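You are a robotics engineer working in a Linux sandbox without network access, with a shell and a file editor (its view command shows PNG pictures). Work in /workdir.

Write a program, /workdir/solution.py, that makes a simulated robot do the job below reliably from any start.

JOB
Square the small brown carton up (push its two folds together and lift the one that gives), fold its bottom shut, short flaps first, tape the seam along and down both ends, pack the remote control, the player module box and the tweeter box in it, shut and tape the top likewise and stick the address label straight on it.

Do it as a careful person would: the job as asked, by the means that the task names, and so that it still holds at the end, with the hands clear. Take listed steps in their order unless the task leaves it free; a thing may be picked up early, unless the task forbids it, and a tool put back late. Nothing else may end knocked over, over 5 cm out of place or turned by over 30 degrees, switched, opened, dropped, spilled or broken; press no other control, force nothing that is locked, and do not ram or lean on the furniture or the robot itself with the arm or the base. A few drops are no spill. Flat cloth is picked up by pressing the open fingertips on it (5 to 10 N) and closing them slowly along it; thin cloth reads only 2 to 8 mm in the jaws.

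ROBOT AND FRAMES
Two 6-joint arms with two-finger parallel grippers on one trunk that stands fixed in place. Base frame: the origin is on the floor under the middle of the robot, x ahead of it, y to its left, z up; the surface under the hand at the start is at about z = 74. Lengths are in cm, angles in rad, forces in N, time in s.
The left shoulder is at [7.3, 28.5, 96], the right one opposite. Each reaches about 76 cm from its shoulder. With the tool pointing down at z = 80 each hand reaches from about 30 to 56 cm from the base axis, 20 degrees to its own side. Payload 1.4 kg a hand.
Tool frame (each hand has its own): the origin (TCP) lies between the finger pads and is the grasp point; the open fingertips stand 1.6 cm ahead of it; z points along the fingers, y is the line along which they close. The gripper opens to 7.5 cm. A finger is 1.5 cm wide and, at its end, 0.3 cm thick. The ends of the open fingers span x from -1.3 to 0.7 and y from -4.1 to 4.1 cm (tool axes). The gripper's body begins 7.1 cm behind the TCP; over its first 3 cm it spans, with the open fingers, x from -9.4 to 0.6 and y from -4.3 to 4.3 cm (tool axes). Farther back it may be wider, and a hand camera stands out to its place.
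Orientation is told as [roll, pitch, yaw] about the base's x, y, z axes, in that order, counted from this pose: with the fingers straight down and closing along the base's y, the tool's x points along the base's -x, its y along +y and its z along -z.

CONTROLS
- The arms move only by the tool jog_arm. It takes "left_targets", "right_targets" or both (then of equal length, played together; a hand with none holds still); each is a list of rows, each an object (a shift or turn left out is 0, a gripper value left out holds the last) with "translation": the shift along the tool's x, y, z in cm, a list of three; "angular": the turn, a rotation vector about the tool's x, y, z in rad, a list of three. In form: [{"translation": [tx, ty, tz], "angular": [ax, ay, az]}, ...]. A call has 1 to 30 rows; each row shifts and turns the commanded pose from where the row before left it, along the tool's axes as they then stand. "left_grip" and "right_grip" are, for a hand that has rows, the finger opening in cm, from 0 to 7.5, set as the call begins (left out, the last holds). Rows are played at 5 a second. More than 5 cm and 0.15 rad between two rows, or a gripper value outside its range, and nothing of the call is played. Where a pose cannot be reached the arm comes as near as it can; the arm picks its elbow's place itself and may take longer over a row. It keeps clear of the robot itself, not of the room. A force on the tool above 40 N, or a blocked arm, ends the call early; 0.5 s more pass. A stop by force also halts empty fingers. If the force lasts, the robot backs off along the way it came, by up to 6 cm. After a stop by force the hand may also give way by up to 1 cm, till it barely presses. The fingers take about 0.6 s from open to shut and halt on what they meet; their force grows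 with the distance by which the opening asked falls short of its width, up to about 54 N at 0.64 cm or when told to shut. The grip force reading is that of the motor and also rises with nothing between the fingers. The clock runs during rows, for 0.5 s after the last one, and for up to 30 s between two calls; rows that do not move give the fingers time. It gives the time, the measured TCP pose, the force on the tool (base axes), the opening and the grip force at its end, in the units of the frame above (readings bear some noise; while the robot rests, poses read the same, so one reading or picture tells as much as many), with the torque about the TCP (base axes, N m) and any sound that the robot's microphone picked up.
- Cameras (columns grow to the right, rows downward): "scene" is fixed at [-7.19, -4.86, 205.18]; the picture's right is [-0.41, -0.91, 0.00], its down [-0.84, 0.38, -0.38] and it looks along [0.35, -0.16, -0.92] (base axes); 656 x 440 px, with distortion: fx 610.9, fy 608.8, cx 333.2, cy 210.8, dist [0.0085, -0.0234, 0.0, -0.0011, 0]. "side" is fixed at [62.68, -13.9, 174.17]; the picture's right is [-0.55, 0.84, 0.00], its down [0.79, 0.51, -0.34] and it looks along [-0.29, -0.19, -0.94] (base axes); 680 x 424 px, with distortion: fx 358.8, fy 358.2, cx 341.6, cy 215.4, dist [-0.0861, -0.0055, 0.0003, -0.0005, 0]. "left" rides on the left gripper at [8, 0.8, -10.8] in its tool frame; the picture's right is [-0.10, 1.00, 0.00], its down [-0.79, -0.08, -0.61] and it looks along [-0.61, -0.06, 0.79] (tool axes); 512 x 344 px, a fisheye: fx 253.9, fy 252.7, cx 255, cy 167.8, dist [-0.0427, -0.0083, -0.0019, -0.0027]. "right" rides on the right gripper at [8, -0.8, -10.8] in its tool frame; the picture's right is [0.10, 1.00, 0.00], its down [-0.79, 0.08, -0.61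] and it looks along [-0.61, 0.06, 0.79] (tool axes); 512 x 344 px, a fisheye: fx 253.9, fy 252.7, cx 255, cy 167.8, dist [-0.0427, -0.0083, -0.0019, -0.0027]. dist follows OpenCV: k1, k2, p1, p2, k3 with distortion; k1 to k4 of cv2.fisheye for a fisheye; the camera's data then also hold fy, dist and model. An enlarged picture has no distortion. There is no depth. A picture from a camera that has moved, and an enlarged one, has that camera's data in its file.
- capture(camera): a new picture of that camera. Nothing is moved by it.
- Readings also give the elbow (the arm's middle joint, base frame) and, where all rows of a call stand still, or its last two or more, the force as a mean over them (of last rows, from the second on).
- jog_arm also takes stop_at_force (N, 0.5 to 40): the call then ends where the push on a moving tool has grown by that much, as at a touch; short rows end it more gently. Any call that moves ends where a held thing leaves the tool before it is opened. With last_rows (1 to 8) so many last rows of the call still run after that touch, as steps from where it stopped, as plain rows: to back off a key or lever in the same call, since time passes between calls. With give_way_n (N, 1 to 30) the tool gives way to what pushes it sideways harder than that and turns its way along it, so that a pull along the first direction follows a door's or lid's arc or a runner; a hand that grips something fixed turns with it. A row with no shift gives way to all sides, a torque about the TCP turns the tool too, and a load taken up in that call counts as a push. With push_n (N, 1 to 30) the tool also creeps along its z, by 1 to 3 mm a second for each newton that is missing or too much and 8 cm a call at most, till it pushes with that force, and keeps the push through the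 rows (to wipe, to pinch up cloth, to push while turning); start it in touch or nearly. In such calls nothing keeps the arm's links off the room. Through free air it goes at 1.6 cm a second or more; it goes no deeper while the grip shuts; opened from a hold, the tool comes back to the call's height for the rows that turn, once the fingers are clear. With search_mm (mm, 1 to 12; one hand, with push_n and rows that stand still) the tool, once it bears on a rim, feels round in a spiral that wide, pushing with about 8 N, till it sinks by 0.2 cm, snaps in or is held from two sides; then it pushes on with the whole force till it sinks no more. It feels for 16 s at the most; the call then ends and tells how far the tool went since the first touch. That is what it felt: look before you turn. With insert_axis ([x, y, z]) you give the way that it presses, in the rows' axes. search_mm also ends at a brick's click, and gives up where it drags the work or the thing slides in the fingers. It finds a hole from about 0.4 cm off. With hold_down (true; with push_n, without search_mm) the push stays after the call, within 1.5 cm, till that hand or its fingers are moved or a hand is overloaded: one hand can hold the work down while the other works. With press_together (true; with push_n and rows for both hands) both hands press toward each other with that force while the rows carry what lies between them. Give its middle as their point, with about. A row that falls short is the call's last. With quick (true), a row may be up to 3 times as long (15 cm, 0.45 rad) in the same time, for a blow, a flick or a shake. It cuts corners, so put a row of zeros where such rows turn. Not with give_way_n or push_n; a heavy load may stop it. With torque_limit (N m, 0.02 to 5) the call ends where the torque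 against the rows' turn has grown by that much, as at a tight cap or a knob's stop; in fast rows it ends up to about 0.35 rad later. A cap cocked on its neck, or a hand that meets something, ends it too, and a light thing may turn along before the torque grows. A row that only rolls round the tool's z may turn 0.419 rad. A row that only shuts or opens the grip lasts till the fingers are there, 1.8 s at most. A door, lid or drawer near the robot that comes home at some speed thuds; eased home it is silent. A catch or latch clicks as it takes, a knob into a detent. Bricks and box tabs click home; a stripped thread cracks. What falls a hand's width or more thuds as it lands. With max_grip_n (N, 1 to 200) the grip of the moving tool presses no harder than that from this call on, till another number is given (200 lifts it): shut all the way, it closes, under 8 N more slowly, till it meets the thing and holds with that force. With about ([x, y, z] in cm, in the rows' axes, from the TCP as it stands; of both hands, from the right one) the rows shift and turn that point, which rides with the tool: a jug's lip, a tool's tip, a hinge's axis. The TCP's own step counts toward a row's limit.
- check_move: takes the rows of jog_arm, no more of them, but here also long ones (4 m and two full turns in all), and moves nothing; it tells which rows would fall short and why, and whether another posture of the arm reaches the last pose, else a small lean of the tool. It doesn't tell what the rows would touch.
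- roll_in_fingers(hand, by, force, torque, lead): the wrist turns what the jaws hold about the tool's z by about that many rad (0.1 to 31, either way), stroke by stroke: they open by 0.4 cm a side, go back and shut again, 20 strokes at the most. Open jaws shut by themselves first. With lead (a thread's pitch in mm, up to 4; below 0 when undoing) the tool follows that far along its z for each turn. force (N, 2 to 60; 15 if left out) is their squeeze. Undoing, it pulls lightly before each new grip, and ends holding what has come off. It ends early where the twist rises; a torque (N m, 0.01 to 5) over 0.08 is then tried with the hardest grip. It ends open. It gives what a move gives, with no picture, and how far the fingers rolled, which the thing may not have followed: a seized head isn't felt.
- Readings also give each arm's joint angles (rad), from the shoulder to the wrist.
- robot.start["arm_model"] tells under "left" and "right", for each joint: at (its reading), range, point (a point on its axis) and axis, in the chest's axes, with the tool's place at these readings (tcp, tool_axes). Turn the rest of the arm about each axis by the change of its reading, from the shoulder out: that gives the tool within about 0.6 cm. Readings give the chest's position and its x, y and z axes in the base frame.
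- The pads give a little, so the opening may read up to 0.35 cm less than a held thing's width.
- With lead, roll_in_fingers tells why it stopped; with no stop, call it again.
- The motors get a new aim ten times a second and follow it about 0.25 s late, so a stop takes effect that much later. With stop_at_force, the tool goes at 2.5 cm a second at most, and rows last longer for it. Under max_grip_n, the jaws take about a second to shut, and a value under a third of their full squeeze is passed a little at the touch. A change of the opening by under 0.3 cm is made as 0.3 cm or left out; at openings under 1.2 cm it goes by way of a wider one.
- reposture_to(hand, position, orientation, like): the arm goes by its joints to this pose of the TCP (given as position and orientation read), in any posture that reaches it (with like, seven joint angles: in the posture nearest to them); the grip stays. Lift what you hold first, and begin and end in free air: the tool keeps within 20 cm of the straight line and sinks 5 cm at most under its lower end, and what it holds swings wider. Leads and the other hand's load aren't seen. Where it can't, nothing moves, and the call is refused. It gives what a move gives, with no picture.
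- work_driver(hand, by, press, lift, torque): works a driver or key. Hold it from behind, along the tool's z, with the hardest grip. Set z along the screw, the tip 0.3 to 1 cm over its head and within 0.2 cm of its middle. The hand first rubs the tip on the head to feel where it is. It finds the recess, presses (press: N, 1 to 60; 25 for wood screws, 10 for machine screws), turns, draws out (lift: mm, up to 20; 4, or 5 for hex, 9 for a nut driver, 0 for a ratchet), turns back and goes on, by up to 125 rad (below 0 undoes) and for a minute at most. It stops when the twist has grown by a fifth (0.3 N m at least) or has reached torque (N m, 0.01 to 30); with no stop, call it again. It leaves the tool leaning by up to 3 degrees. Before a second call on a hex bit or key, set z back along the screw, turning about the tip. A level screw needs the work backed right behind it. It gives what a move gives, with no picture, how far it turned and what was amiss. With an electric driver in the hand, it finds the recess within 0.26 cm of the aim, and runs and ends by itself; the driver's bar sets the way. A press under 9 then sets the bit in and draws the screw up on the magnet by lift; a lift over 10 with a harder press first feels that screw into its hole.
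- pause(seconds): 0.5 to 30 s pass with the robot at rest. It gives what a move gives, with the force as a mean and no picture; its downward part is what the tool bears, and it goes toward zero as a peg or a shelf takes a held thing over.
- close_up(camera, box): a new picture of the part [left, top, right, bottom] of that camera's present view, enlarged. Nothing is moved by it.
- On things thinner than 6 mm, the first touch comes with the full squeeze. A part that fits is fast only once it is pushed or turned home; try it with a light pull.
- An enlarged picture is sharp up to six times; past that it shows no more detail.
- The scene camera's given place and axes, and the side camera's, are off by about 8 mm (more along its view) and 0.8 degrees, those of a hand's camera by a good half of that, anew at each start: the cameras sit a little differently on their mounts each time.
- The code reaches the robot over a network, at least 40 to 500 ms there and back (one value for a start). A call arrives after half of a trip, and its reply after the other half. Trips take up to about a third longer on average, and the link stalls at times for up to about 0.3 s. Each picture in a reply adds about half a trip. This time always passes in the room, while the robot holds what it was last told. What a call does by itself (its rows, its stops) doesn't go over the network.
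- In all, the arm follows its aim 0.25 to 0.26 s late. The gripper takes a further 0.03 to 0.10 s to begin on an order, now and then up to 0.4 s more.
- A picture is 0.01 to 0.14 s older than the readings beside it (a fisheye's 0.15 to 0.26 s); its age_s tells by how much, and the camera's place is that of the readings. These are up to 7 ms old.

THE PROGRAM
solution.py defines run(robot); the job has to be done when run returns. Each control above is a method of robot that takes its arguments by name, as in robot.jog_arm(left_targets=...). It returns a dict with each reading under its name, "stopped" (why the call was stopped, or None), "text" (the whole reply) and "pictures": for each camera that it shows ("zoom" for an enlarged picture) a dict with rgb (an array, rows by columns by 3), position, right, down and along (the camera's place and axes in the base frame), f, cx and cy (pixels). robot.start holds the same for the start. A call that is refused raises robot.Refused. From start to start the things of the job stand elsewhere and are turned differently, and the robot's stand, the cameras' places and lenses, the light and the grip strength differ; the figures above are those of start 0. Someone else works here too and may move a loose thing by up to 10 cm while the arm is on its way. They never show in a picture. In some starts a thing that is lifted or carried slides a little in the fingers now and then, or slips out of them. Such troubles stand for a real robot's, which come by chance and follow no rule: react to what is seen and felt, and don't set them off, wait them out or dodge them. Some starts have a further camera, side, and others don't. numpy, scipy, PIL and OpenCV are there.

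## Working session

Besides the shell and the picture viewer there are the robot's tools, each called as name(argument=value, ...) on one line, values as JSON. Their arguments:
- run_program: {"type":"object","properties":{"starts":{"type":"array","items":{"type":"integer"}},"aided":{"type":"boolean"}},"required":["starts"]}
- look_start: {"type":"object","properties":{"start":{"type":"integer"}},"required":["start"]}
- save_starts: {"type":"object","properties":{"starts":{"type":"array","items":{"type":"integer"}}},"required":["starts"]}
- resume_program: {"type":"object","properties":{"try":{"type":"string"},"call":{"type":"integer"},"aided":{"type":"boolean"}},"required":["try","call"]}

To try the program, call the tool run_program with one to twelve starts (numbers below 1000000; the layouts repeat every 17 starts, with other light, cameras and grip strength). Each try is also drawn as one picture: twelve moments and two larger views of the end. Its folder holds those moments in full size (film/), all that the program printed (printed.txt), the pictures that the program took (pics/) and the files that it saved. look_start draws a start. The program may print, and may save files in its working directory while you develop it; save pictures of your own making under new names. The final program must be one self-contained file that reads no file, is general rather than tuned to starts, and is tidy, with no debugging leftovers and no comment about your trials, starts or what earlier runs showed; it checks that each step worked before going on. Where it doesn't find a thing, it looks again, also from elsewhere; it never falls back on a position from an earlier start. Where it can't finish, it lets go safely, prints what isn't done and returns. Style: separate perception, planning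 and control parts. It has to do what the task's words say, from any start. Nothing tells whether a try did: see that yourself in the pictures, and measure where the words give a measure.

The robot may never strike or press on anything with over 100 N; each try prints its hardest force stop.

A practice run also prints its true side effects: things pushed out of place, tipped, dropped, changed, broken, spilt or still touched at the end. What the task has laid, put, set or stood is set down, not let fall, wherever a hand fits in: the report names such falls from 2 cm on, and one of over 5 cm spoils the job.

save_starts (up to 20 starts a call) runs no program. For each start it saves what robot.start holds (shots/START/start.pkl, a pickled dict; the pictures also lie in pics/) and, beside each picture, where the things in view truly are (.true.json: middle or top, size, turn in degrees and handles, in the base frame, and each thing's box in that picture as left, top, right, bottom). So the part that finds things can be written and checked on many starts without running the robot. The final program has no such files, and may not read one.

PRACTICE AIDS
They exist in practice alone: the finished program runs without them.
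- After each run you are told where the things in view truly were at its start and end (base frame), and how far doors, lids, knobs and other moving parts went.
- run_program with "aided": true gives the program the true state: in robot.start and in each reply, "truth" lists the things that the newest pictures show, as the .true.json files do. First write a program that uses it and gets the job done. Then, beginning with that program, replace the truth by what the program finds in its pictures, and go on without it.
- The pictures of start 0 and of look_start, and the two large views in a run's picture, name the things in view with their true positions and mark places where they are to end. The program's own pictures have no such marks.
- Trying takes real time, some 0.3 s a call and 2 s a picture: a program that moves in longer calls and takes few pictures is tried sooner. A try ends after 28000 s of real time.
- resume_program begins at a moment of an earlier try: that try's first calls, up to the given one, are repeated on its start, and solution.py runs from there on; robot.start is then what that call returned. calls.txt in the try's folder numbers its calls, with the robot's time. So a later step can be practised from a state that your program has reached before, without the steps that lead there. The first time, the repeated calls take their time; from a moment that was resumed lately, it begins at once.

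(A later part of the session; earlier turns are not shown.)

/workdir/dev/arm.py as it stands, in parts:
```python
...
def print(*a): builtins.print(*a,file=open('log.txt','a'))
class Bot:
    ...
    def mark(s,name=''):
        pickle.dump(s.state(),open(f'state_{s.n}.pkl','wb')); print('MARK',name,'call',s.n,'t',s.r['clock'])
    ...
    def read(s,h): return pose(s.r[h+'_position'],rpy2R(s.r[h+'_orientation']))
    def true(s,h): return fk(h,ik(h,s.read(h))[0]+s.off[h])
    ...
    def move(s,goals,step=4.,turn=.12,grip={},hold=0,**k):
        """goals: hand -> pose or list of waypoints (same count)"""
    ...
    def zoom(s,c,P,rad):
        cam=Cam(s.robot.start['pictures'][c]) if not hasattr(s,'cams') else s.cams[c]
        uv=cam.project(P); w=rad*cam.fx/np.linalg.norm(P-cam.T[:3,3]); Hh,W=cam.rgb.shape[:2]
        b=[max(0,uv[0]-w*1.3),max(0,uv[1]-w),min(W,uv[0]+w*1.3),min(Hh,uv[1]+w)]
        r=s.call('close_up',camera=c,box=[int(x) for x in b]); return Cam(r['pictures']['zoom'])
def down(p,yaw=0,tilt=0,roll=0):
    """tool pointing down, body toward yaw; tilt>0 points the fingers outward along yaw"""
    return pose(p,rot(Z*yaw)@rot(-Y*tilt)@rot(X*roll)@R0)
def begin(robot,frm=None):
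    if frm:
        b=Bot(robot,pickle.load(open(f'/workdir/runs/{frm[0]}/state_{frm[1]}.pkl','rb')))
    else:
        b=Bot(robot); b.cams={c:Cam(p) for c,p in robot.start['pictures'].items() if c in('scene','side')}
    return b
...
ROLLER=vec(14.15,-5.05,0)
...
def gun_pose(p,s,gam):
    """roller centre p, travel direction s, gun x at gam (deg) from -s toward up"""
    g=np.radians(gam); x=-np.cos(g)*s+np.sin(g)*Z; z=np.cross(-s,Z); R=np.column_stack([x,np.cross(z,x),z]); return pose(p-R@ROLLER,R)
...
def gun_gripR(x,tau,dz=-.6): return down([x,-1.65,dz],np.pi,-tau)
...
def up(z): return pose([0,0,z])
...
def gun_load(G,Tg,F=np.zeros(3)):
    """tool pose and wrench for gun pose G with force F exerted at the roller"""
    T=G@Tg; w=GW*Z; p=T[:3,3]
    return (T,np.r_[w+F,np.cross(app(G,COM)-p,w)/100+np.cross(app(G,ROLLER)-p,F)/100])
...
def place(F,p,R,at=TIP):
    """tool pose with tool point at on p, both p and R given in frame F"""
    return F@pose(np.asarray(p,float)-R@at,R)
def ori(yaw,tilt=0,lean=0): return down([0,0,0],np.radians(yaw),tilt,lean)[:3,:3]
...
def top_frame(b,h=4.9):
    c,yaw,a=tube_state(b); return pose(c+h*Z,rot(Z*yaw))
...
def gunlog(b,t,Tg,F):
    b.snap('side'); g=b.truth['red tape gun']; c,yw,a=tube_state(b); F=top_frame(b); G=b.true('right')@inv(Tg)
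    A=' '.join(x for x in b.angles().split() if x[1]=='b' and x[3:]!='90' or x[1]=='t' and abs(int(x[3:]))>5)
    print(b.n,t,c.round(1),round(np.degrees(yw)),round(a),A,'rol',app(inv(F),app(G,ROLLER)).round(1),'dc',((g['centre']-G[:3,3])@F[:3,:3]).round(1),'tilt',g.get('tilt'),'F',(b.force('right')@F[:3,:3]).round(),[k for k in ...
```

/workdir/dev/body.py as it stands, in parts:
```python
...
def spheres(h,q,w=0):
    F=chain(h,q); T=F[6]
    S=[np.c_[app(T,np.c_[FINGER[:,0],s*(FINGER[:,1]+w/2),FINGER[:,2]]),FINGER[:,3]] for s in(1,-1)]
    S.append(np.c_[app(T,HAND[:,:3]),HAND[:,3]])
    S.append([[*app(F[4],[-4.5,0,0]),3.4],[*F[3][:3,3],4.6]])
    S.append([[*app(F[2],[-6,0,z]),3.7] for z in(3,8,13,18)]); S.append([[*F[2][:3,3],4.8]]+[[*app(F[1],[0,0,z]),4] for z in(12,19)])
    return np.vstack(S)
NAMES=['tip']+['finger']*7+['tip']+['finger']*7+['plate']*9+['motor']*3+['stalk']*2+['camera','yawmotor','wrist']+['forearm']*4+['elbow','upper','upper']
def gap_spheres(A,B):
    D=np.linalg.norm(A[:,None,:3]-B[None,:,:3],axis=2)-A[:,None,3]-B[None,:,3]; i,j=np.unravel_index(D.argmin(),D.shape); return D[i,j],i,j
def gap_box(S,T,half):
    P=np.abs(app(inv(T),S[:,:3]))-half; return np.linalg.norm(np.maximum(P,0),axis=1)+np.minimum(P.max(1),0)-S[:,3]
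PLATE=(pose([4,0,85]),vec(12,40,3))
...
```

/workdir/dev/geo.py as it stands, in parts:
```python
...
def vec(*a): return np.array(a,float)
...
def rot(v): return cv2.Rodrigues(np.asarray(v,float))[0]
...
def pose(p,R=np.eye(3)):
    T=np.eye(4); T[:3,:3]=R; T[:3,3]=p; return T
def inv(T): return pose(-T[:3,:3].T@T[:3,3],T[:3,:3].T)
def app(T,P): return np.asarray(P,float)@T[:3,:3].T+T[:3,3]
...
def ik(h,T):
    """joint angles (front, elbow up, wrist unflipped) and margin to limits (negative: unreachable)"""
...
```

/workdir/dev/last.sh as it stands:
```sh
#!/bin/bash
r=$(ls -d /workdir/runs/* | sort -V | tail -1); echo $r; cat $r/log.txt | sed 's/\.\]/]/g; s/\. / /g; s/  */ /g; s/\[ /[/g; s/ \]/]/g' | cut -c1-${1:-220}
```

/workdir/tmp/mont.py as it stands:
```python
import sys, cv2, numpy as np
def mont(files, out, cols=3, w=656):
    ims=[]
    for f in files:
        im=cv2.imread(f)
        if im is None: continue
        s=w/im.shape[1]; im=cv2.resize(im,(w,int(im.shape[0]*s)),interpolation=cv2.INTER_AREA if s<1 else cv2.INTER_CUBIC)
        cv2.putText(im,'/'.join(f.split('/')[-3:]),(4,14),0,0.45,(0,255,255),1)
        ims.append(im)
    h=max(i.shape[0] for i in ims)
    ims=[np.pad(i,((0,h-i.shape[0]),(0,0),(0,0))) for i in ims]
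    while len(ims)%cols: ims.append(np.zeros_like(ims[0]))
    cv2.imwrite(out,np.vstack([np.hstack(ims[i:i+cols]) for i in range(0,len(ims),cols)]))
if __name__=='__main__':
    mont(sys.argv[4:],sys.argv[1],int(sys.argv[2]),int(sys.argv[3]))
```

```bash
cd /workdir; dev/last.sh 260; r=$(ls -d runs/* | tail -1); python3 tmp/mont.py tmp/a.png 3 520 $(ls $r/pics/*zoom.png | tail -6)
```

```text
/workdir/runs/040_start12
214 up [42.5 -2.7 85.9] -101 90 rol [10.6 0.2 -1.6] dc [0.4 -0.4 0.3] tilt 93 F [1 -1 -7] [] 
216 edge [42.5 -2.7 85.9] -101 90 rol [9.9 -0.3 0.6] dc [0.3 -0.4 0.2] tilt 92 F [7 -2 -5] [] 
217 TEXT heard: rip
218 6 [42.5 -2.7 85.9] -101 90 rol [10.6 -1.8 -2.6] dc [0.4 -0.3 0.3] tilt 88 F [9 -2 -7] [] 
220 4 [42.5 -2.7 85.9] -101 90 rol [10.5 -1.8 -2.9] dc [0.5 -0.3 0.2] tilt 88 F [8 -1 -6] [] 
MARK call 221 t 368.8
223 left off [43 1 85.9] -103 90 rol [10.8 -1 -2.7] dc [0.3 -0.2 0.1] tilt 89 F [4 -0 -6] [] 
225 left away [43.2 1 85.9] -103 90 rol [10.8 -1.1 -2.7] dc [0.4 -0.2 0.1] tilt 89 F [5 -2 -6] [] 
227 1 [44.4 5.8 85.9] -100 90 rol [10.9 -1.3 -1.7] dc [0.2 -0.2 0.2] tilt 90 F [8 -4 -6] [] 
229 -3 [44.7 9.6 86.4] -102 90 rol [10.7 -0 -1.7] dc [0.2 -0.2 -0] tilt 91 F [12 -3 -6] [] 
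231 -7 [44.6 10 86.8] -103 90 rol [10.5 0.1 -0.7] dc [0.3 -0.2 -0.3] tilt 91 F [13 -2 -5] [] 
232 TEXT heard: rip
233 -9.5 [43.4 12.6 86.8] -112 90 rol [10.5 2.9 0.2] dc [0.2 -0.2 -0.3] tilt 91 F [18 -2 -2] [] 
MARK call 234 t 393.4
234 UNREACHABLE, turned 0.24 right [47.15 18.55 105.76] [1.14 1.32 0.24 0.01 1.32 -0.79]
236 edge [43.2 13.4 87.1] -115 90 rol [9.9 3.1 0.2] dc [0.2 -0.1 -0.4] tilt 91 F [9 -0 3] [] 
236 UNREACHABLE, turned 0.24 right [47.15 18.55 105.76] [1.14 1.32 0.24 0.01 1.32 -0.79]
238 -1.5 [43 13.2 86.8] -115 90 rol [9.9 3.1 -0.3] dc [0.3 -0.1 -0.4] tilt 90 F [3 -1 1] [] 
238 UNREACHABLE, turned 0.15 right [47.15 18.55 104.26] [1.14 1.35 0.24 -0.02 1.32 -0.79]
240 -3 [42.9 12.8 86] -115 90 rol [10.2 3.1 -0.7] dc [0.3 -0 -0.6] tilt 90 F [-9 2 0] [] 
240 UNREACHABLE, turned 0.07 right [47.15 18.55 102.76] [1.14 1.38 0.24 -0.05 1.32 -0.79]
242 -4.5 [43 12.8 86] -115 90 rol [10.4 3.1 -1] dc [0.3 -0 -0.3] tilt 89 F [8 -0 -0] [] 
242 UNREACHABLE, turned 0.01 right [47.15 18.55 101.26] [1.14 1.38 0.3 -0.11 1.32 -0.79]
244 -6 [43 12.7 86] -115 90 rol [10.4 3.1 -1] dc [0.3 -0.1 -0.3] tilt 90 F [-5 0 3] [] 
MARK call 246 t 406.1
248 -55 [43 12.6 86] -114 91 Kt=6 rol [10.3 3.1 -1.3] dc [0.4 -0.1 -0.1] tilt 90 F [1 -1 6] [] 
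250 -65 [43 12.5 86] -114 90 Kt=8 rol [10.2 3.5 -1.7] dc [0.7 0 -0.3] tilt 90 F [13 -2 3] [] 
251 TEXT heard: snap
252 -75 [43 12.6 86] -114 90 Kt=7 rol [11.2 4.4 -4.6] dc [0.8 -0.1 -0.1] tilt 90 F [-3 -0 2] [] 
252 UNREACHABLE, turned 0.26 right [47.37 19.72 104.87] [1.14 1.33 0.24 0 1.33 -0.52]
```

View /workdir/tmp/a.png

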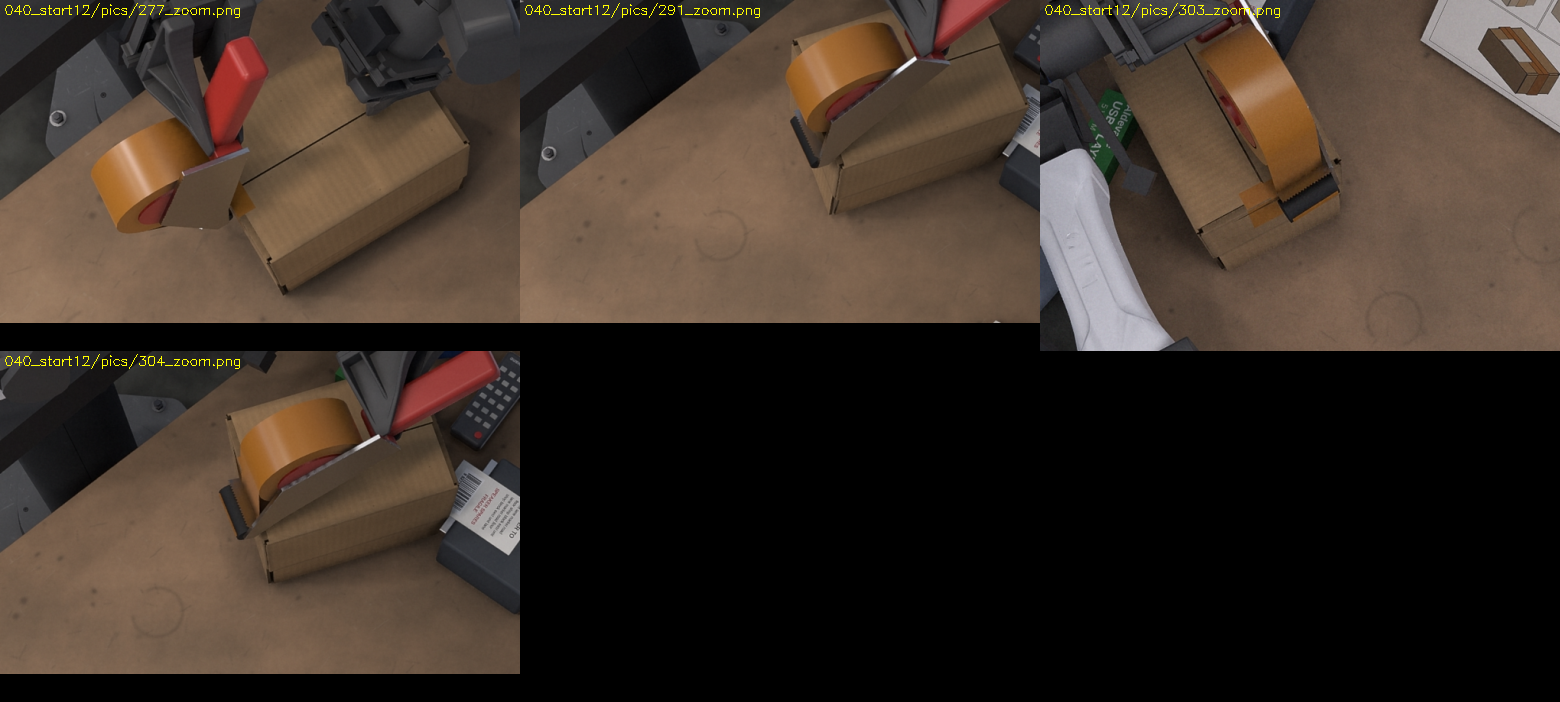

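```bash
cd /workdir
cat > solution.py <<'E'
import sys; sys.path.insert(0,'/workdir/dev'); sys.dont_write_bytecode=True
from arm import *
FROM=('039_start12',212)
def run(robot):
    b=begin(robot,FROM); F=top_frame(b); u,v=F[:3,0],F[:3,1]; Tg=gun_gripR(-3.6,0)
    W=lambda uu,z,g,fu=0,fz=0: gun_load(gun_pose(app(F,[uu,0,z]),-u,g),Tg,fu*u+fz*Z)
    L=lambda t:gunlog(b,t,Tg,F); rol=lambda:app(inv(F),app(b.true('right')@inv(Tg),ROLLER))
    b.move({'right':W(11.6,-1.8,-85,-6)},step=.5); L('up')
    b.move({'right':[W(11.2,-1,-85,-2),W(11.2,1,-85,-2,2),W(9.5,2.2,-85,-1,1),W(7.5,2.2,-85,-1,0)]},step=.5); L('over')
    if rol()[0]>9.3: return
    for f in(2,5,8,12): b.move({'right':W(7.5,1.3,-85,-1,-f)},step=.5); L(f)
    b.move({'right':W(4,1.3,-85,-1,-12)},step=.5); L('u4'); b.zoom('side',app(F,[6,0,0]),14); b.mark()
    T=b.aim['left']; b.move({'left':[(up(1)@T,O),up(4)@T]},step=1); b.move({'left':down([24,32,100],0,0)}); L('left away')
    for uu,g in((4,-70),(2,-70),(2,-55),(0,-55),(0,-40),(-2,-40)):
        b.move({'right':W(uu,1.3,g,-1,-12)},step=.6); L((uu,g))
        if rol()[2]<0: return
    b.zoom('side',app(F,[0,0,0]),16); b.mark()
    for z in(2.5,4,6,9): b.move({'right':W(-2,z,-45)},step=.7); L(z); b.zoom('side',app(F,[2,0,0]),14)
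E
python3 dev/dry.py 12 | cut -c1-200 | grep -v "\] -101 90\|rip"
```

```text
(no output)
```

resume_program(try="039_start12", call=212, aided=true)

```text
start 12: the program ran to its end; ended at 419 s after 43 calls; force stops 0; side effects: pk gun is still touched; picture: runs/041_start12/film.png
truly, at the start (base frame, cm): remote control middle [46.0, 34.4, 74.9], turned -169.0 degrees; small brown carton inside top [45.6, 2.7, 81.3], turned -110.0 degrees; player module box middle [35.8, 23.0, 75.4], turned 163.0 degrees; tweeter box middle [35.4, 35.7, 75.8], turned 145.0 degrees; address label middle [55.7, 22.3, 81.5], turned -79.0 degrees; small brown carton back bottom flap middle [37.0, -9.1, 75.1], turned to 0.0 degrees (shut 90.0, open 0.0); small brown carton right bottom flap middle [36.4, -12.1, 74.4], turned to -0.0 degrees (shut 90.0, open 0.0); small brown carton front bottom flap middle [41.7, 4.1, 74.2], turned to 0.0 degrees (shut 90.0, open 0.0); small brown carton left bottom flap middle [43.1, 6.8, 74.8], turned to 0.0 degrees (shut 90.0, open 0.0); small brown carton back wall middle [44.9, -11.9, 75.1], turned to 178.0 degrees (shut 90.0, open 0.0); small brown carton left wall middle [50.6, 4.1, 74.8], turned to 2.0 degrees (shut 90.0, open 0.0); label feeder middle [58.9, 22.9, 77.7], turned -79.0 degrees; small brown carton back top flap middle [52.8, -14.7, 75.1], turned to 0.0 degrees (shut 90.0, open 0.0); small brown carton front top flap middle [57.5, -1.5, 74.2], turned to 0.0 degrees (shut 90.0, open 0.0); small brown carton left top flap middle [58.2, 1.4, 74.8], turned to 0.0 degrees (shut 90.0, open 0.0); red tape gun middle [39.8, -39.8, 76.9], turned 7.0 degrees
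truly, at the end (base frame, cm): small brown carton middle [35.2, -1.3, 85.9], turned -101.0 degrees; remote control middle [46.0, 34.4, 74.9], turned -169.0 degrees; small brown carton inside top [42.3, -2.6, 90.1], turned -101.0 degrees; player module box middle [35.8, 23.0, 75.4], turned 163.0 degrees; tweeter box middle [35.4, 35.7, 75.8], turned 145.0 degrees; address label middle [55.7, 22.3, 81.5], turned -79.0 degrees; red tape gun middle [44.0, 5.7, 112.6], turned -98.0 degrees; small brown carton left bottom flap middle [43.5, 3.9, 90.3], turned to 90.0 degrees (shut 90.0, open 0.0); small brown carton back bottom flap middle [45.9, -3.3, 90.7], turned to 90.3 degrees (shut 90.0, open 0.0); small brown carton front bottom flap middle [38.7, -2.0, 90.7], turned to 90.4 degrees (shut 90.0, open 0.0); small brown carton left wall middle [44.2, 7.4, 85.9], turned to 89.9 degrees (shut 90.0, open 0.0); small brown carton right bottom flap middle [41.1, -9.1, 90.3], turned to 90.0 degrees (shut 90.0, open 0.0); small brown carton back wall middle [49.4, -4.0, 85.9], turned to 90.1 degrees (shut 90.0, open 0.0); small brown carton right wall middle [40.4, -12.7, 85.9], turned to 89.9 degrees (shut 90.0, open 0.0); small brown carton left top flap middle [44.2, 7.3, 77.9], turned to 1.1 degrees (shut 90.0, open 0.0); small brown carton back top flap middle [49.1, -3.9, 77.5], turned to 4.9 degrees (shut 90.0, open 0.0)
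truly, parts that move: small brown carton back bottom flap turns from 90 (shut) to 0 (open) degrees: 0 at the start, 0 to 90.3 on the way, 90.3 at the end; small brown carton right bottom flap turns from 90 (shut) to 0 (open) degrees: -0 at the start, -0 to 90 on the way, 90 at the end; small brown carton front bottom flap turns from 90 (shut) to 0 (open) degrees: 0 at the start, 0 to 90.4 on the way, 90.4 at the end; small brown carton left bottom flap turns from 90 (shut) to 0 (open) degrees: 0 at the start, 0 to 90 on the way, 90 at the end; small brown carton back wall turns from 90 (shut) to 0 (open) degrees: 178 at the start, 90.1 to 178 on the way, 90.1 at the end; small brown carton left wall turns from 90 (shut) to 0 (open) degrees: 2 at the start, 2 to 89.9 on the way, 89.9 at the end; small brown carton back top flap turns from 90 (shut) to 0 (open) degrees: 0 at the start, 0 to 6.4 on the way, 4.9 at the end; small brown carton front top flap turns from 90 (shut) to 0 (open) degrees: 0 at the start, -1.8 to 0 on the way, -1.2 at the end
```

```bash
cd /workdir; dev/last.sh 260; r=$(ls -d runs/* | tail -1); python3 tmp/mont.py tmp/a.png 3 520 $(ls $r/pics/*zoom.png | tail -6)
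```

```text
/workdir/runs/041_start12
213 TEXT heard: rip, rip
214 up [42.5 -2.7 85.9] -101 90 rol [10.4 0.3 -1.7] dc [0.5 -0.3 0.2] tilt 93 F [4 -0 -6] [] 
216 over [42.5 -2.7 85.9] -101 90 rol [6.3 0.4 2.6] dc [0.3 -0.4 0.2] tilt 94 F [3 -2 -8] [] 
218 2 [42.5 -2.7 85.9] -101 90 rol [6.8 0.1 1.2] dc [0.3 -0.4 0.3] tilt 93 F [-0 0 -2] [] 
219 TEXT heard: rip
220 5 [42.5 -2.7 85.9] -101 90 rol [6.6 -0 1.1] dc [0.3 -0.3 0.2] tilt 93 F [1 -1 1] [] 
222 8 [42.5 -2.7 85.9] -101 90 rol [6.7 0 1.1] dc [0.3 -0.4 0.2] tilt 93 F [2 -0 2] [] 
224 12 [42.5 -2.7 85.9] -101 90 rol [6.7 0 1.1] dc [0.3 -0.4 0.3] tilt 93 F [0 0 6] [] 
225 TEXT heard: rip
226 u4 [42.5 -2.7 85.9] -101 90 rol [4.6 0.1 1.1] dc [0.5 -0.4 0.2] tilt 92 F [4 -0 7] [] 
MARK call 227 t 377.6
230 left away [42.5 -2.7 85.9] -101 90 Kt=6 rol [4.6 0.1 1.1] dc [0.5 -0.4 0.2] tilt 92 F [4 -1 8] [] 
231 TEXT heard: rip
232 (4, -70) [42.4 -2.7 85.9] -100 90 Kt=6 rol [3.6 0.2 1.1] dc [0.4 -0.3 0.2] tilt 93 F [4 -1 7] [] 
233 TEXT heard: rip
234 (2, -70) [42.4 -2.7 85.9] -100 90 Kt=6 rol [2.2 0.2 1.1] dc [0.4 -0.2 0.2] tilt 93 F [5 -2 7] [] 
236 (2, -55) [42.4 -2.6 85.9] -101 90 Kt=6 rol [1.7 0.3 0.9] dc [0.4 -0.2 0.2] tilt 92 F [1 0 9] [] 
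237 TEXT heard: rip
238 (0, -55) [42.4 -2.6 85.9] -101 90 Kt=6 rol [0.1 0.3 1] dc [0.4 -0.2 0.1] tilt 92 F [7 -1 7] [] 
240 (0, -40) [42.4 -2.6 85.9] -100 90 rol [-0.4 0.4 0.8] dc [0.4 -0.2 0.2] tilt 92 F [5 -1 7] [] 
241 TEXT heard: rip
242 (-2, -40) [42.4 -2.6 85.9] -100 90 rol [-2.2 0.4 0.8] dc [0.4 -0.1 0.1] tilt 92 F [6 -1 7] [] 
MARK call 243 t 403.9
245 2.5 [42.3 -2.6 85.9] -101 90 rol [-2.1 0.4 1.9] dc [0 -0.3 -0.2] tilt 92 F [-3 0 -5] [] 
248 4 [42.3 -2.6 85.9] -101 90 rol [-2 0.3 3.2] dc [-0 -0.3 -0.2] tilt 92 F [1 -0 -6] [] 
251 6 [42.3 -2.6 85.9] -101 90 rol [-1.9 0.3 5.4] dc [-0 -0.3 -0.3] tilt 92 F [-12 4 -3] [] 
254 9 [42.3 -2.6 85.9] -101 90 rol [-1.9 0.3 8.5] dc [-0.1 -0.3 -0.2] tilt 92 F [3 -0 -8] [] 
```

View /workdir/tmp/a.png

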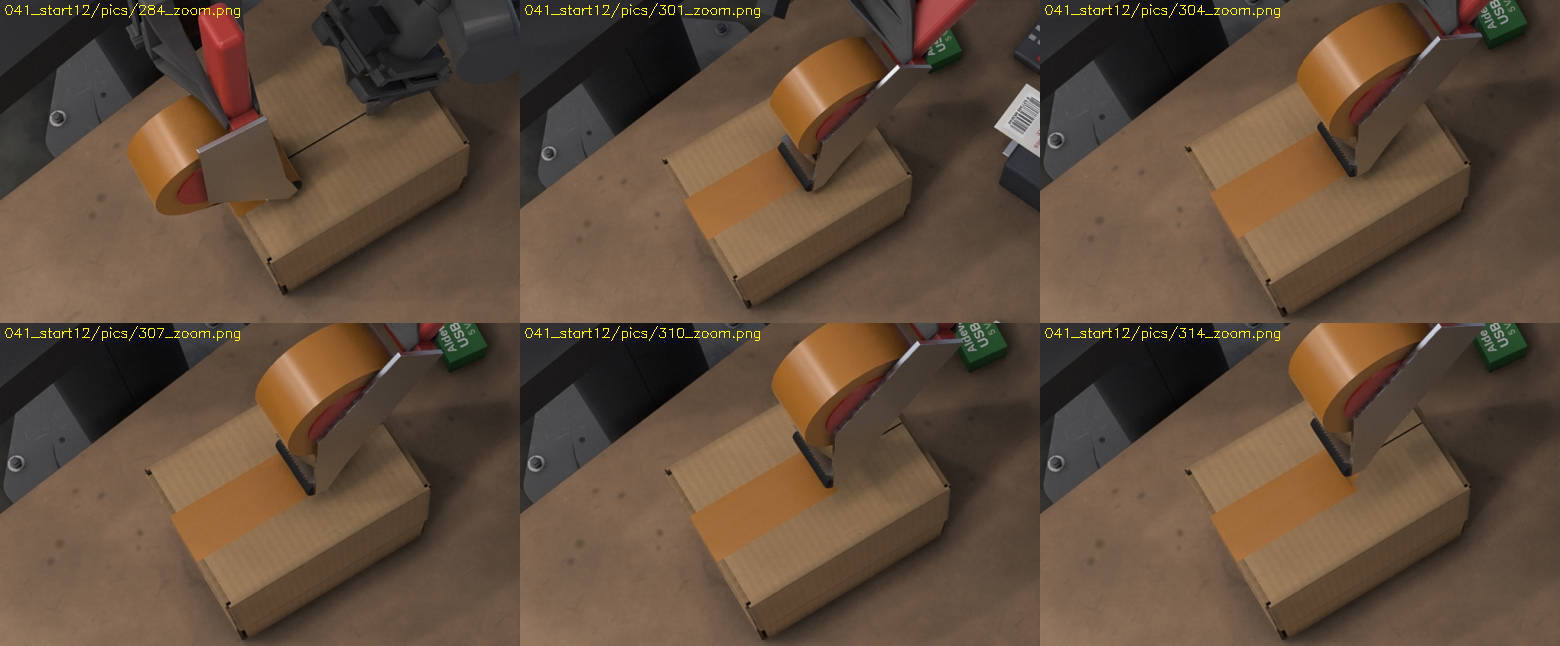

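```bash
cd /workdir; python3 tmp/mont.py tmp/a.png 2 760 start0/pics/000_side.png $(ls runs/041_start12/pics/*side.png | tail -1) $(ls runs/041_start12/film/* | tail -2)
```

```text
(no output)
```

View /workdir/tmp/a.png

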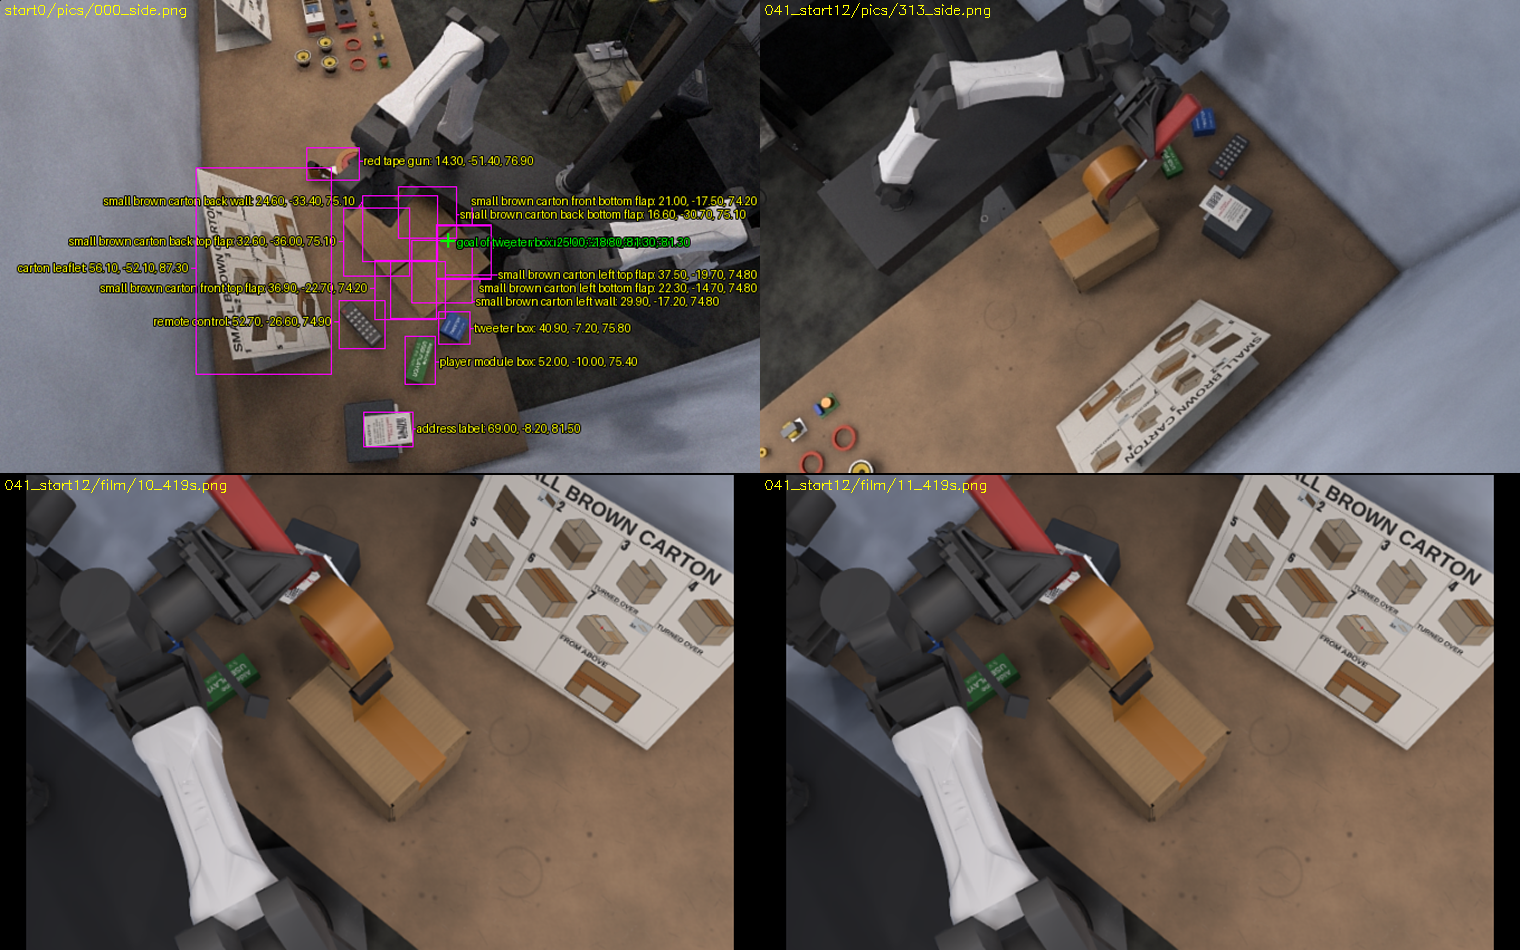

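```bash
cd /workdir; cat >> dev/body.py <<'E'
GUN=np.array([[14.15,-5.05,z,1.3] for z in(-1.8,0,1.8)]+[[3.65+2.9*np.cos(a),.9+2.9*np.sin(a),0,3.] for a in np.arange(8)*np.pi/4]+[[x,-1.65,0,1.7] for x in(-14,-11.5,-9,-6.5,-4)]+[[11,-3.5,0,2.4]])
def gun_spheres(G): return np.c_[app(G,GUN[:,:3]),GUN[:,3]]
E
cat > tmp/p4.py <<'E'
import sys; sys.path.insert(0,'/workdir/dev')
from arm import *
from body import *
import builtins,itertools; print=builtins.print
Tg=gun_gripR(-3.6,0)
for c in((40,-8),(38,-15),(43,-15),(38,-22),(44,-22)):
  for yaw in(-90,-75,-60,-45,-30):
    o=[]
    for z in (90.8,83.8):
        F=pose([*c,z],rot(Z*np.radians(yaw))); u=F[:3,0]
        G=[gun_pose(app(F,[uu,0,zz]),-u,g) for uu,zz,g in((11.6,-5,-85),(11.6,2.4,-85),(0,1.4,-85),(-8,1.4,-40),(-11.6,2,-32),(-11.6,-5,-30),(-11.6,-5,-55))]
        Q=[ik('right',g@Tg) for g in G]; mr=[q[1] for q in Q]
        S=np.vstack([np.vstack([spheres('right',q[0],2.2),gun_spheres(g)]) for q,g in zip(Q[3:],G[3:])])
        pl=gap_box(S[S[:,3]<3.9],*PLATE).min()
        best=(-99,)
        for uh,y,t,l in itertools.product((-4,0),(-30,0,30,60,90),(-.3,0,.3,.6),(-.9,-.6,-.3,0,.3,.6)):
            q,m=ik('left',place(F,[uh,1.5,0],ori(y,t,l)))
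            if m<.1: continue
            L=spheres('left',q); d=gap_spheres(L,S)[0]; s=min(d,m*15)
            if s>best[0]: best=(round(s,1),uh,y,t,l)
        o.append(f"first {min(mr[:3]):5.2f} last {min(mr[3:]):5.2f} plate {pl:3.0f} hold {best}")
    print(c,yaw,' | '.join(o).replace('np.float64',''))
E
time python3 tmp/p4.py
```

```text
(40, -8) -90 first  0.31 last  0.30 plate  11 hold ((1.0), 0, 30, 0.6, 0.3) | first  0.13 last  0.30 plate   6 hold ((1.9), 0, 90, 0.6, 0)
(40, -8) -75 first  0.38 last  0.46 plate   8 hold ((-0.7), -4, 0, 0.3, 0.6) | first  0.22 last  0.44 plate   1 hold ((0.9), 0, 0, 0.6, 0.6)
(40, -8) -60 first  0.52 last  0.45 plate   6 hold ((0.4), 0, 0, 0.6, 0.6) | first  0.31 last  0.22 plate   1 hold ((1.0), 0, 30, 0.6, 0.3)
(40, -8) -45 first  0.67 last  0.29 plate   5 hold ((2.1), 0, 0, 0.6, -0.9) | first  0.37 last -0.02 plate  -1 hold ((2.4), 0, 0, 0.6, -0.9)
(40, -8) -30 first  0.53 last  0.19 plate   4 hold ((5.4), 0, 0, 0.3, -0.9) | first  0.46 last -0.33 plate  -1 hold ((5.4), 0, 0, 0.3, -0.9)
(38, -15) -90 first  0.21 last  0.31 plate  10 hold ((-0.7), -4, 0, 0.3, 0.6) | first -0.00 last  0.31 plate   4 hold ((0.7), 0, 60, 0.6, 0)
(38, -15) -75 first  0.31 last  0.45 plate   7 hold ((-1.1), 0, 30, 0.6, 0) | first  0.13 last  0.23 plate   1 hold ((0.7), 0, 0, 0.6, 0.6)
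(38, -15) -60 first  0.46 last  0.31 plate   5 hold ((-0.2), 0, 30, 0.6, -0.9) | first  0.28 last  0.01 plate   0 hold ((0.9), 0, 0, 0.6, 0.6)
(38, -15) -45 first  0.57 last  0.20 plate   4 hold ((4.6), 0, 0, 0.6, -0.9) | first  0.34 last -0.26 plate  -1 hold ((4.6), 0, 0, 0.6, -0.9)
(38, -15) -30 first  0.34 last -0.04 plate   4 hold ((5.4), 0, 0, 0.3, -0.9) | first  0.34 last -0.77 plate  -1 hold ((5.4), 0, 0, 0.3, -0.9)
(43, -15) -90 first  0.34 last  0.41 plate  13 hold ((-0.8), -4, 0, 0.3, 0.6) | first  0.17 last  0.41 plate   9 hold ((0.2), 0, 60, 0.6, 0)
(43, -15) -75 first  0.46 last  0.49 plate   9 hold ((-2.2), -4, 90, 0, -0.6) | first  0.30 last  0.27 plate   3 hold ((-0.3), 0, 90, 0.6, -0.3)
(43, -15) -60 first  0.63 last  0.33 plate   8 hold ((-0.3), -4, 30, 0.6, -0.9) | first  0.34 last  0.03 plate   1 hold ((0.3), 0, 0, 0.6, 0.6)
(43, -15) -45 first  0.59 last  0.21 plate   6 hold ((2.0), 0, 0, 0.6, -0.6) | first  0.42 last -0.24 plate   1 hold ((2.3), 0, 0, 0.6, -0.6)
(43, -15) -30 first  0.36 last -0.03 plate   6 hold ((4.6), 0, 0, 0.6, -0.9) | first  0.36 last -0.73 plate  -1 hold ((4.6), 0, 0, 0.6, -0.9)
(38, -22) -90 first  0.23 last  0.37 plate  10 hold ((-3.3), -4, 30, 0.6, 0.3) | first  0.02 last  0.24 plate   4 hold ((-1.4), -4, 0, 0.3, 0.6)
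(38, -22) -75 first  0.36 last  0.33 plate   7 hold ((-2.1), 0, 0, 0.6, 0.6) | first  0.19 last  0.03 plate   1 hold ((-0.9), 0, 0, 0.6, 0.6)
(38, -22) -60 first  0.50 last  0.22 plate   5 hold ((0.6), -4, 30, 0.3, -0.9) | first  0.26 last -0.22 plate   0 hold ((0.6), -4, 30, 0.3, -0.9)
(38, -22) -45 first  0.35 last  0.01 plate   4 hold ((1.7), 0, 0, 0.6, -0.6) | first  0.35 last -0.64 plate  -1 hold ((2.3), 0, 0, 0.6, -0.6)
(38, -22) -30 first  0.15 last -0.18 plate   4 hold ((4.6), 0, 0, 0.6, -0.9) | first  0.15 last -2.54 plate  -7 hold ((4.6), 0, 0, 0.6, -0.9)
(44, -22) -90 first  0.38 last  0.50 plate  13 hold ((-3.4), 0, 0, 0.6, 0.6) | first  0.22 last  0.32 plate   9 hold ((-2.2), 0, 0, 0.6, 0.6)
(44, -22) -75 first  0.54 last  0.36 plate   9 hold ((-2.9), 0, 90, -0.3, -0.9) | first  0.32 last  0.09 plate   3 hold ((-2.2), -4, 90, 0, -0.6)
(44, -22) -60 first  0.65 last  0.23 plate   8 hold ((-0.3), -4, 30, 0.6, -0.9) | first  0.38 last -0.16 plate   1 hold ((-0.3), -4, 30, 0.6, -0.9)
(44, -22) -45 first  0.41 last  0.05 plate   7 hold ((0.6), -4, 30, 0.3, -0.9) | first  0.41 last -0.56 plate   1 hold ((0.6), -4, 30, 0.3, -0.9)
(44, -22) -30 first  0.20 last -0.19 plate   6 hold ((1.8), -4, 30, -0.3, -0.9) | first  0.20 last -2.01 plate  -5 hold ((2.5), 0, 0, 0.6, -0.9)
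real	0m5.722s
user	0m5.776s
sys	0m0.069s
```

```bash
cd /workdir; cat > tmp/p5.py <<'E'
import sys; sys.path.insert(0,'/workdir/dev')
from arm import *
from body import *
import builtins,itertools; print=builtins.print
from scipy.optimize import minimize
rng=np.random.default_rng(0)
def score(x,c,yaw,z,show=False):
    tau,gl,uh,vh,y,t,l=x; Tg=gun_gripR(-3.6,tau)
    F=pose([*c,z],rot(Z*np.radians(yaw))); u=F[:3,0]
    G=[gun_pose(app(F,[uu,0,zz]),-u,g) for uu,zz,g in((11.6,-5,-85),(-11.6,2,gl*60),(-11.6,-5,gl*60))]
    Q=[ik('right',g@Tg) for g in G]; mr=min(q[1] for q in Q)
    S=np.vstack([np.vstack([spheres('right',q[0],2.2),gun_spheres(g)]) for q,g in zip(Q[1:],G[1:])])
    pl=min(gap_box(S[S[:,3]<3.9],*PLATE).min(),(S[:,2]-S[:,3]-74).min())
    q,m=ik('left',place(F,[uh*5,vh*5,0],ori(y*60,t,l))); L=spheres('left',q); d,i,j=gap_spheres(L,S)
    top=np.delete(gap_box(L,F@up(-8),vec(10.4,7.4,8)),[0,8]).min()
    if show: return f"d {d:.1f} {NAMES[i]}/{(NAMES+['gun']*17)[j%(len(NAMES)+17)]} mr {mr:.2f} ml {m:.2f} pl {pl:.1f} top {top:.1f} | tau {tau:.2f} gl {gl*60:.0f} at {uh*5:.0f},{vh*5:.0f} ori {y*60:.0f} {t:.1f} {l:.1f}"
    return -min(d,20*mr,20*m,pl+1,top*10+2)
B=[(-.2,.6),(-.7,-.1),(-1.6,1.2),(-.6,.8),(-1.5,2),(-.5,1.1),(-1.2,1.2)]
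lo,hi=np.array(B).T
for c,yaw in(((40,0),-90),((40,-8),-100),((40,-8),-90),((38,-15),-100),((40,-8),-45),((40,-8),-30),((40,-14),-45),((40,-14),-35)):
  for z in(90.8,83.8):
    P=lo+(hi-lo)*rng.random((500,7)); s=[score(p,c,yaw,z) for p in P]
    R=[minimize(score,P[i],args=(c,yaw,z),method='Nelder-Mead',bounds=B,options=dict(maxfev=450)) for i in np.argsort(s)[:3]]
    r=min(R,key=lambda r:r.fun); print(c,yaw,z,score(r.x,c,yaw,z,True))
E
time python3 tmp/p5.py
```

```text
(40, 0) -90 90.8 d 4.0 upper/yawmotor mr 0.20 ml 0.91 pl 9.9 top 0.7 | tau -0.18 gl -35 at -4,4 ori 83 0.8 0.2
(40, 0) -90 83.8 d 4.0 upper/wrist mr 0.20 ml 0.91 pl 3.5 top 1.0 | tau -0.03 gl -41 at -3,-2 ori 84 0.5 0.1
(40, -8) -100 90.8 d 4.5 upper/wrist mr 0.22 ml 0.67 pl 10.5 top 0.7 | tau -0.08 gl -25 at 4,-3 ori 120 -0.1 -0.4
(40, -8) -100 83.8 d 3.3 forearm/forearm mr 0.16 ml 0.83 pl 3.5 top 0.8 | tau 0.05 gl -33 at 3,4 ori 78 0.5 -0.4
(40, -8) -90 90.8 d 5.9 finger/gun mr 0.29 ml 0.94 pl 4.9 top 0.9 | tau -0.02 gl -6 at -2,0 ori 42 0.6 0.2
(40, -8) -90 83.8 d 4.6 plate/gun mr 0.20 ml 0.87 pl 3.5 top 0.9 | tau 0.09 gl -17 at -4,4 ori 68 0.6 0.2
(38, -15) -100 90.8 d 4.0 forearm/forearm mr 0.20 ml 0.48 pl 7.4 top 1.1 | tau 0.00 gl -6 at -2,-2 ori 50 0.5 -0.1
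(38, -15) -100 83.8 d 1.8 elbow/forearm mr 0.09 ml 0.66 pl 3.5 top 0.7 | tau 0.15 gl -22 at 1,2 ori 78 0.4 -0.5
(40, -8) -45 90.8 d 4.4 upper/gun mr 0.47 ml 0.61 pl 8.5 top 0.2 | tau 0.50 gl -37 at -3,4 ori 3 0.8 -0.8
(40, -8) -45 83.8 d 4.4 plate/gun mr 0.52 ml 0.52 pl 3.4 top 0.3 | tau 0.60 gl -42 at -3,3 ori -20 1.0 -0.5
(40, -8) -30 90.8 d 8.5 elbow/gun mr 0.60 ml 0.51 pl 7.5 top 0.7 | tau 0.46 gl -37 at 3,0 ori -72 0.9 -0.1
(40, -8) -30 83.8 d 4.4 elbow/finger mr 0.61 ml 0.43 pl 3.4 top 1.1 | tau 0.60 gl -42 at -0,1 ori -90 0.3 0.1
(40, -14) -45 90.8 d 5.6 plate/gun mr 0.28 ml 0.72 pl 5.2 top 0.4 | tau -0.01 gl -34 at 0,4 ori -27 1.0 -0.3
(40, -14) -45 83.8 d 4.4 plate/gun mr 0.54 ml 0.43 pl 3.4 top 0.7 | tau 0.60 gl -42 at -3,4 ori -8 0.4 -0.5
(40, -14) -35 90.8 d 8.3 plate/gun mr 0.50 ml 0.41 pl 7.3 top 0.6 | tau 0.49 gl -31 at 4,2 ori -90 0.8 0.4
(40, -14) -35 83.8 d 4.5 plate/gun mr 0.50 ml 0.27 pl 3.4 top 0.8 | tau 0.60 gl -42 at 1,-1 ori 81 -0.2 -0.3
real	0m34.839s
user	0m34.744s
sys	0m0.168s
```

```bash
cd /workdir; python3 - <<'E'
import re
s=open('tmp/p5.py').read()
s=s[:s.index('for c,yaw in')]+'''
import sys
for yaw in(-75,-90,-105):
  print('yaw',yaw,'cols cy -6 -10 -14 -18 -22')
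  for cx in(33,37,41):
    o=[]
    for cy in(-6,-10,-14,-18,-22):
      c=(cx,cy); z=83.8
      P=lo+(hi-lo)*rng.random((300,7)); s=[score(p,c,yaw,z) for p in P]
      R=[minimize(score,P[i],args=(c,yaw,z),method='Nelder-Mead',bounds=B,options=dict(maxfev=400)) for i in np.argsort(s)[:3]]
      o.append(f"{-min(r.fun for r in R):5.1f}")
    print(cx,*o)
'''
open('tmp/p6.py','w').write(s)
E
python3 tmp/p6.py; python3 - <<'E'
import pickle,numpy as np
M=pickle.load(open('/workdir/tmp/M.pkl','rb'))
for n in range(17):
    m=M[n]; g=lambda k:(f"({m[k]['centre'][0]:.0f},{m[k]['centre'][1]:.0f},{m[k]['yaw']:.0f})" if k in m else '-')
    print(n,'label',g('address label'),'feeder',g('label feeder'),'leaflet',g('carton leaflet'),'gun',g('red tape gun'))
E
```

```text
yaw -75 cols cy -6 -10 -14 -18 -22
33   0.7   0.5   0.7   2.1   0.9
37   2.1   2.3   2.5   2.8   2.4
41   3.1   3.2   3.3   2.9   2.2
yaw -90 cols cy -6 -10 -14 -18 -22
33   0.9   0.4   0.9   1.6   1.2
37   2.9   2.8   2.3   2.3   2.5
41   4.5   4.3   4.0   3.7   3.1
yaw -105 cols cy -6 -10 -14 -18 -22
33   0.7   0.3   0.5  -0.0   0.2
37   2.2   1.5   1.1   0.8   2.5
41   3.3   3.0   2.5   2.3   2.1
0 label (69,-8,-141) feeder - leaflet (56,-52,-128) gun (14,-51,-26)
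1 label (66,-11,-131) feeder (68,-13,-131) leaflet (53,-50,-133) gun (8,-56,-34)
2 label (48,38,-86) feeder (52,38,-86) leaflet - gun (35,-37,6)
3 label (62,-17,-120) feeder (65,-18,-120) leaflet (56,-58,-134) gun (12,-70,-50)
4 label (65,-5,-103) feeder - leaflet (58,-46,-136) gun (10,-56,-15)
5 label (67,2,-153) feeder (68,-1,-153) leaflet (50,-36,-128) gun (18,-56,-21)
6 label (60,-17,-156) feeder (62,-20,-156) leaflet (54,-60,-138) gun (10,-54,-66)
7 label (53,-6,-136) feeder (55,-8,-136) leaflet (51,-46,-127) gun -
8 label (56,-11,-117) feeder - leaflet - gun -
9 label (45,37,-62) feeder - leaflet - gun -
10 label (67,-5,-148) feeder (69,-8,-148) leaflet (59,-46,-125) gun (16,-58,-50)
11 label (64,-2,-119) feeder (66,-4,-119) leaflet (50,-55,-124) gun (11,-55,-30)
12 label (56,22,-79) feeder (59,23,-79) leaflet - gun (40,-40,7)
13 label (70,-1,-118) feeder - leaflet (52,-55,-125) gun (18,-51,-17)
14 label (68,-22,-108) feeder - leaflet (52,-56,-130) gun (7,-57,-50)
15 label (50,-11,-142) feeder (52,-14,-142) leaflet (32,-59,-139) gun -
16 label (61,-4,-117) feeder (64,-5,-117) leaflet (52,-45,-139) gun -
```

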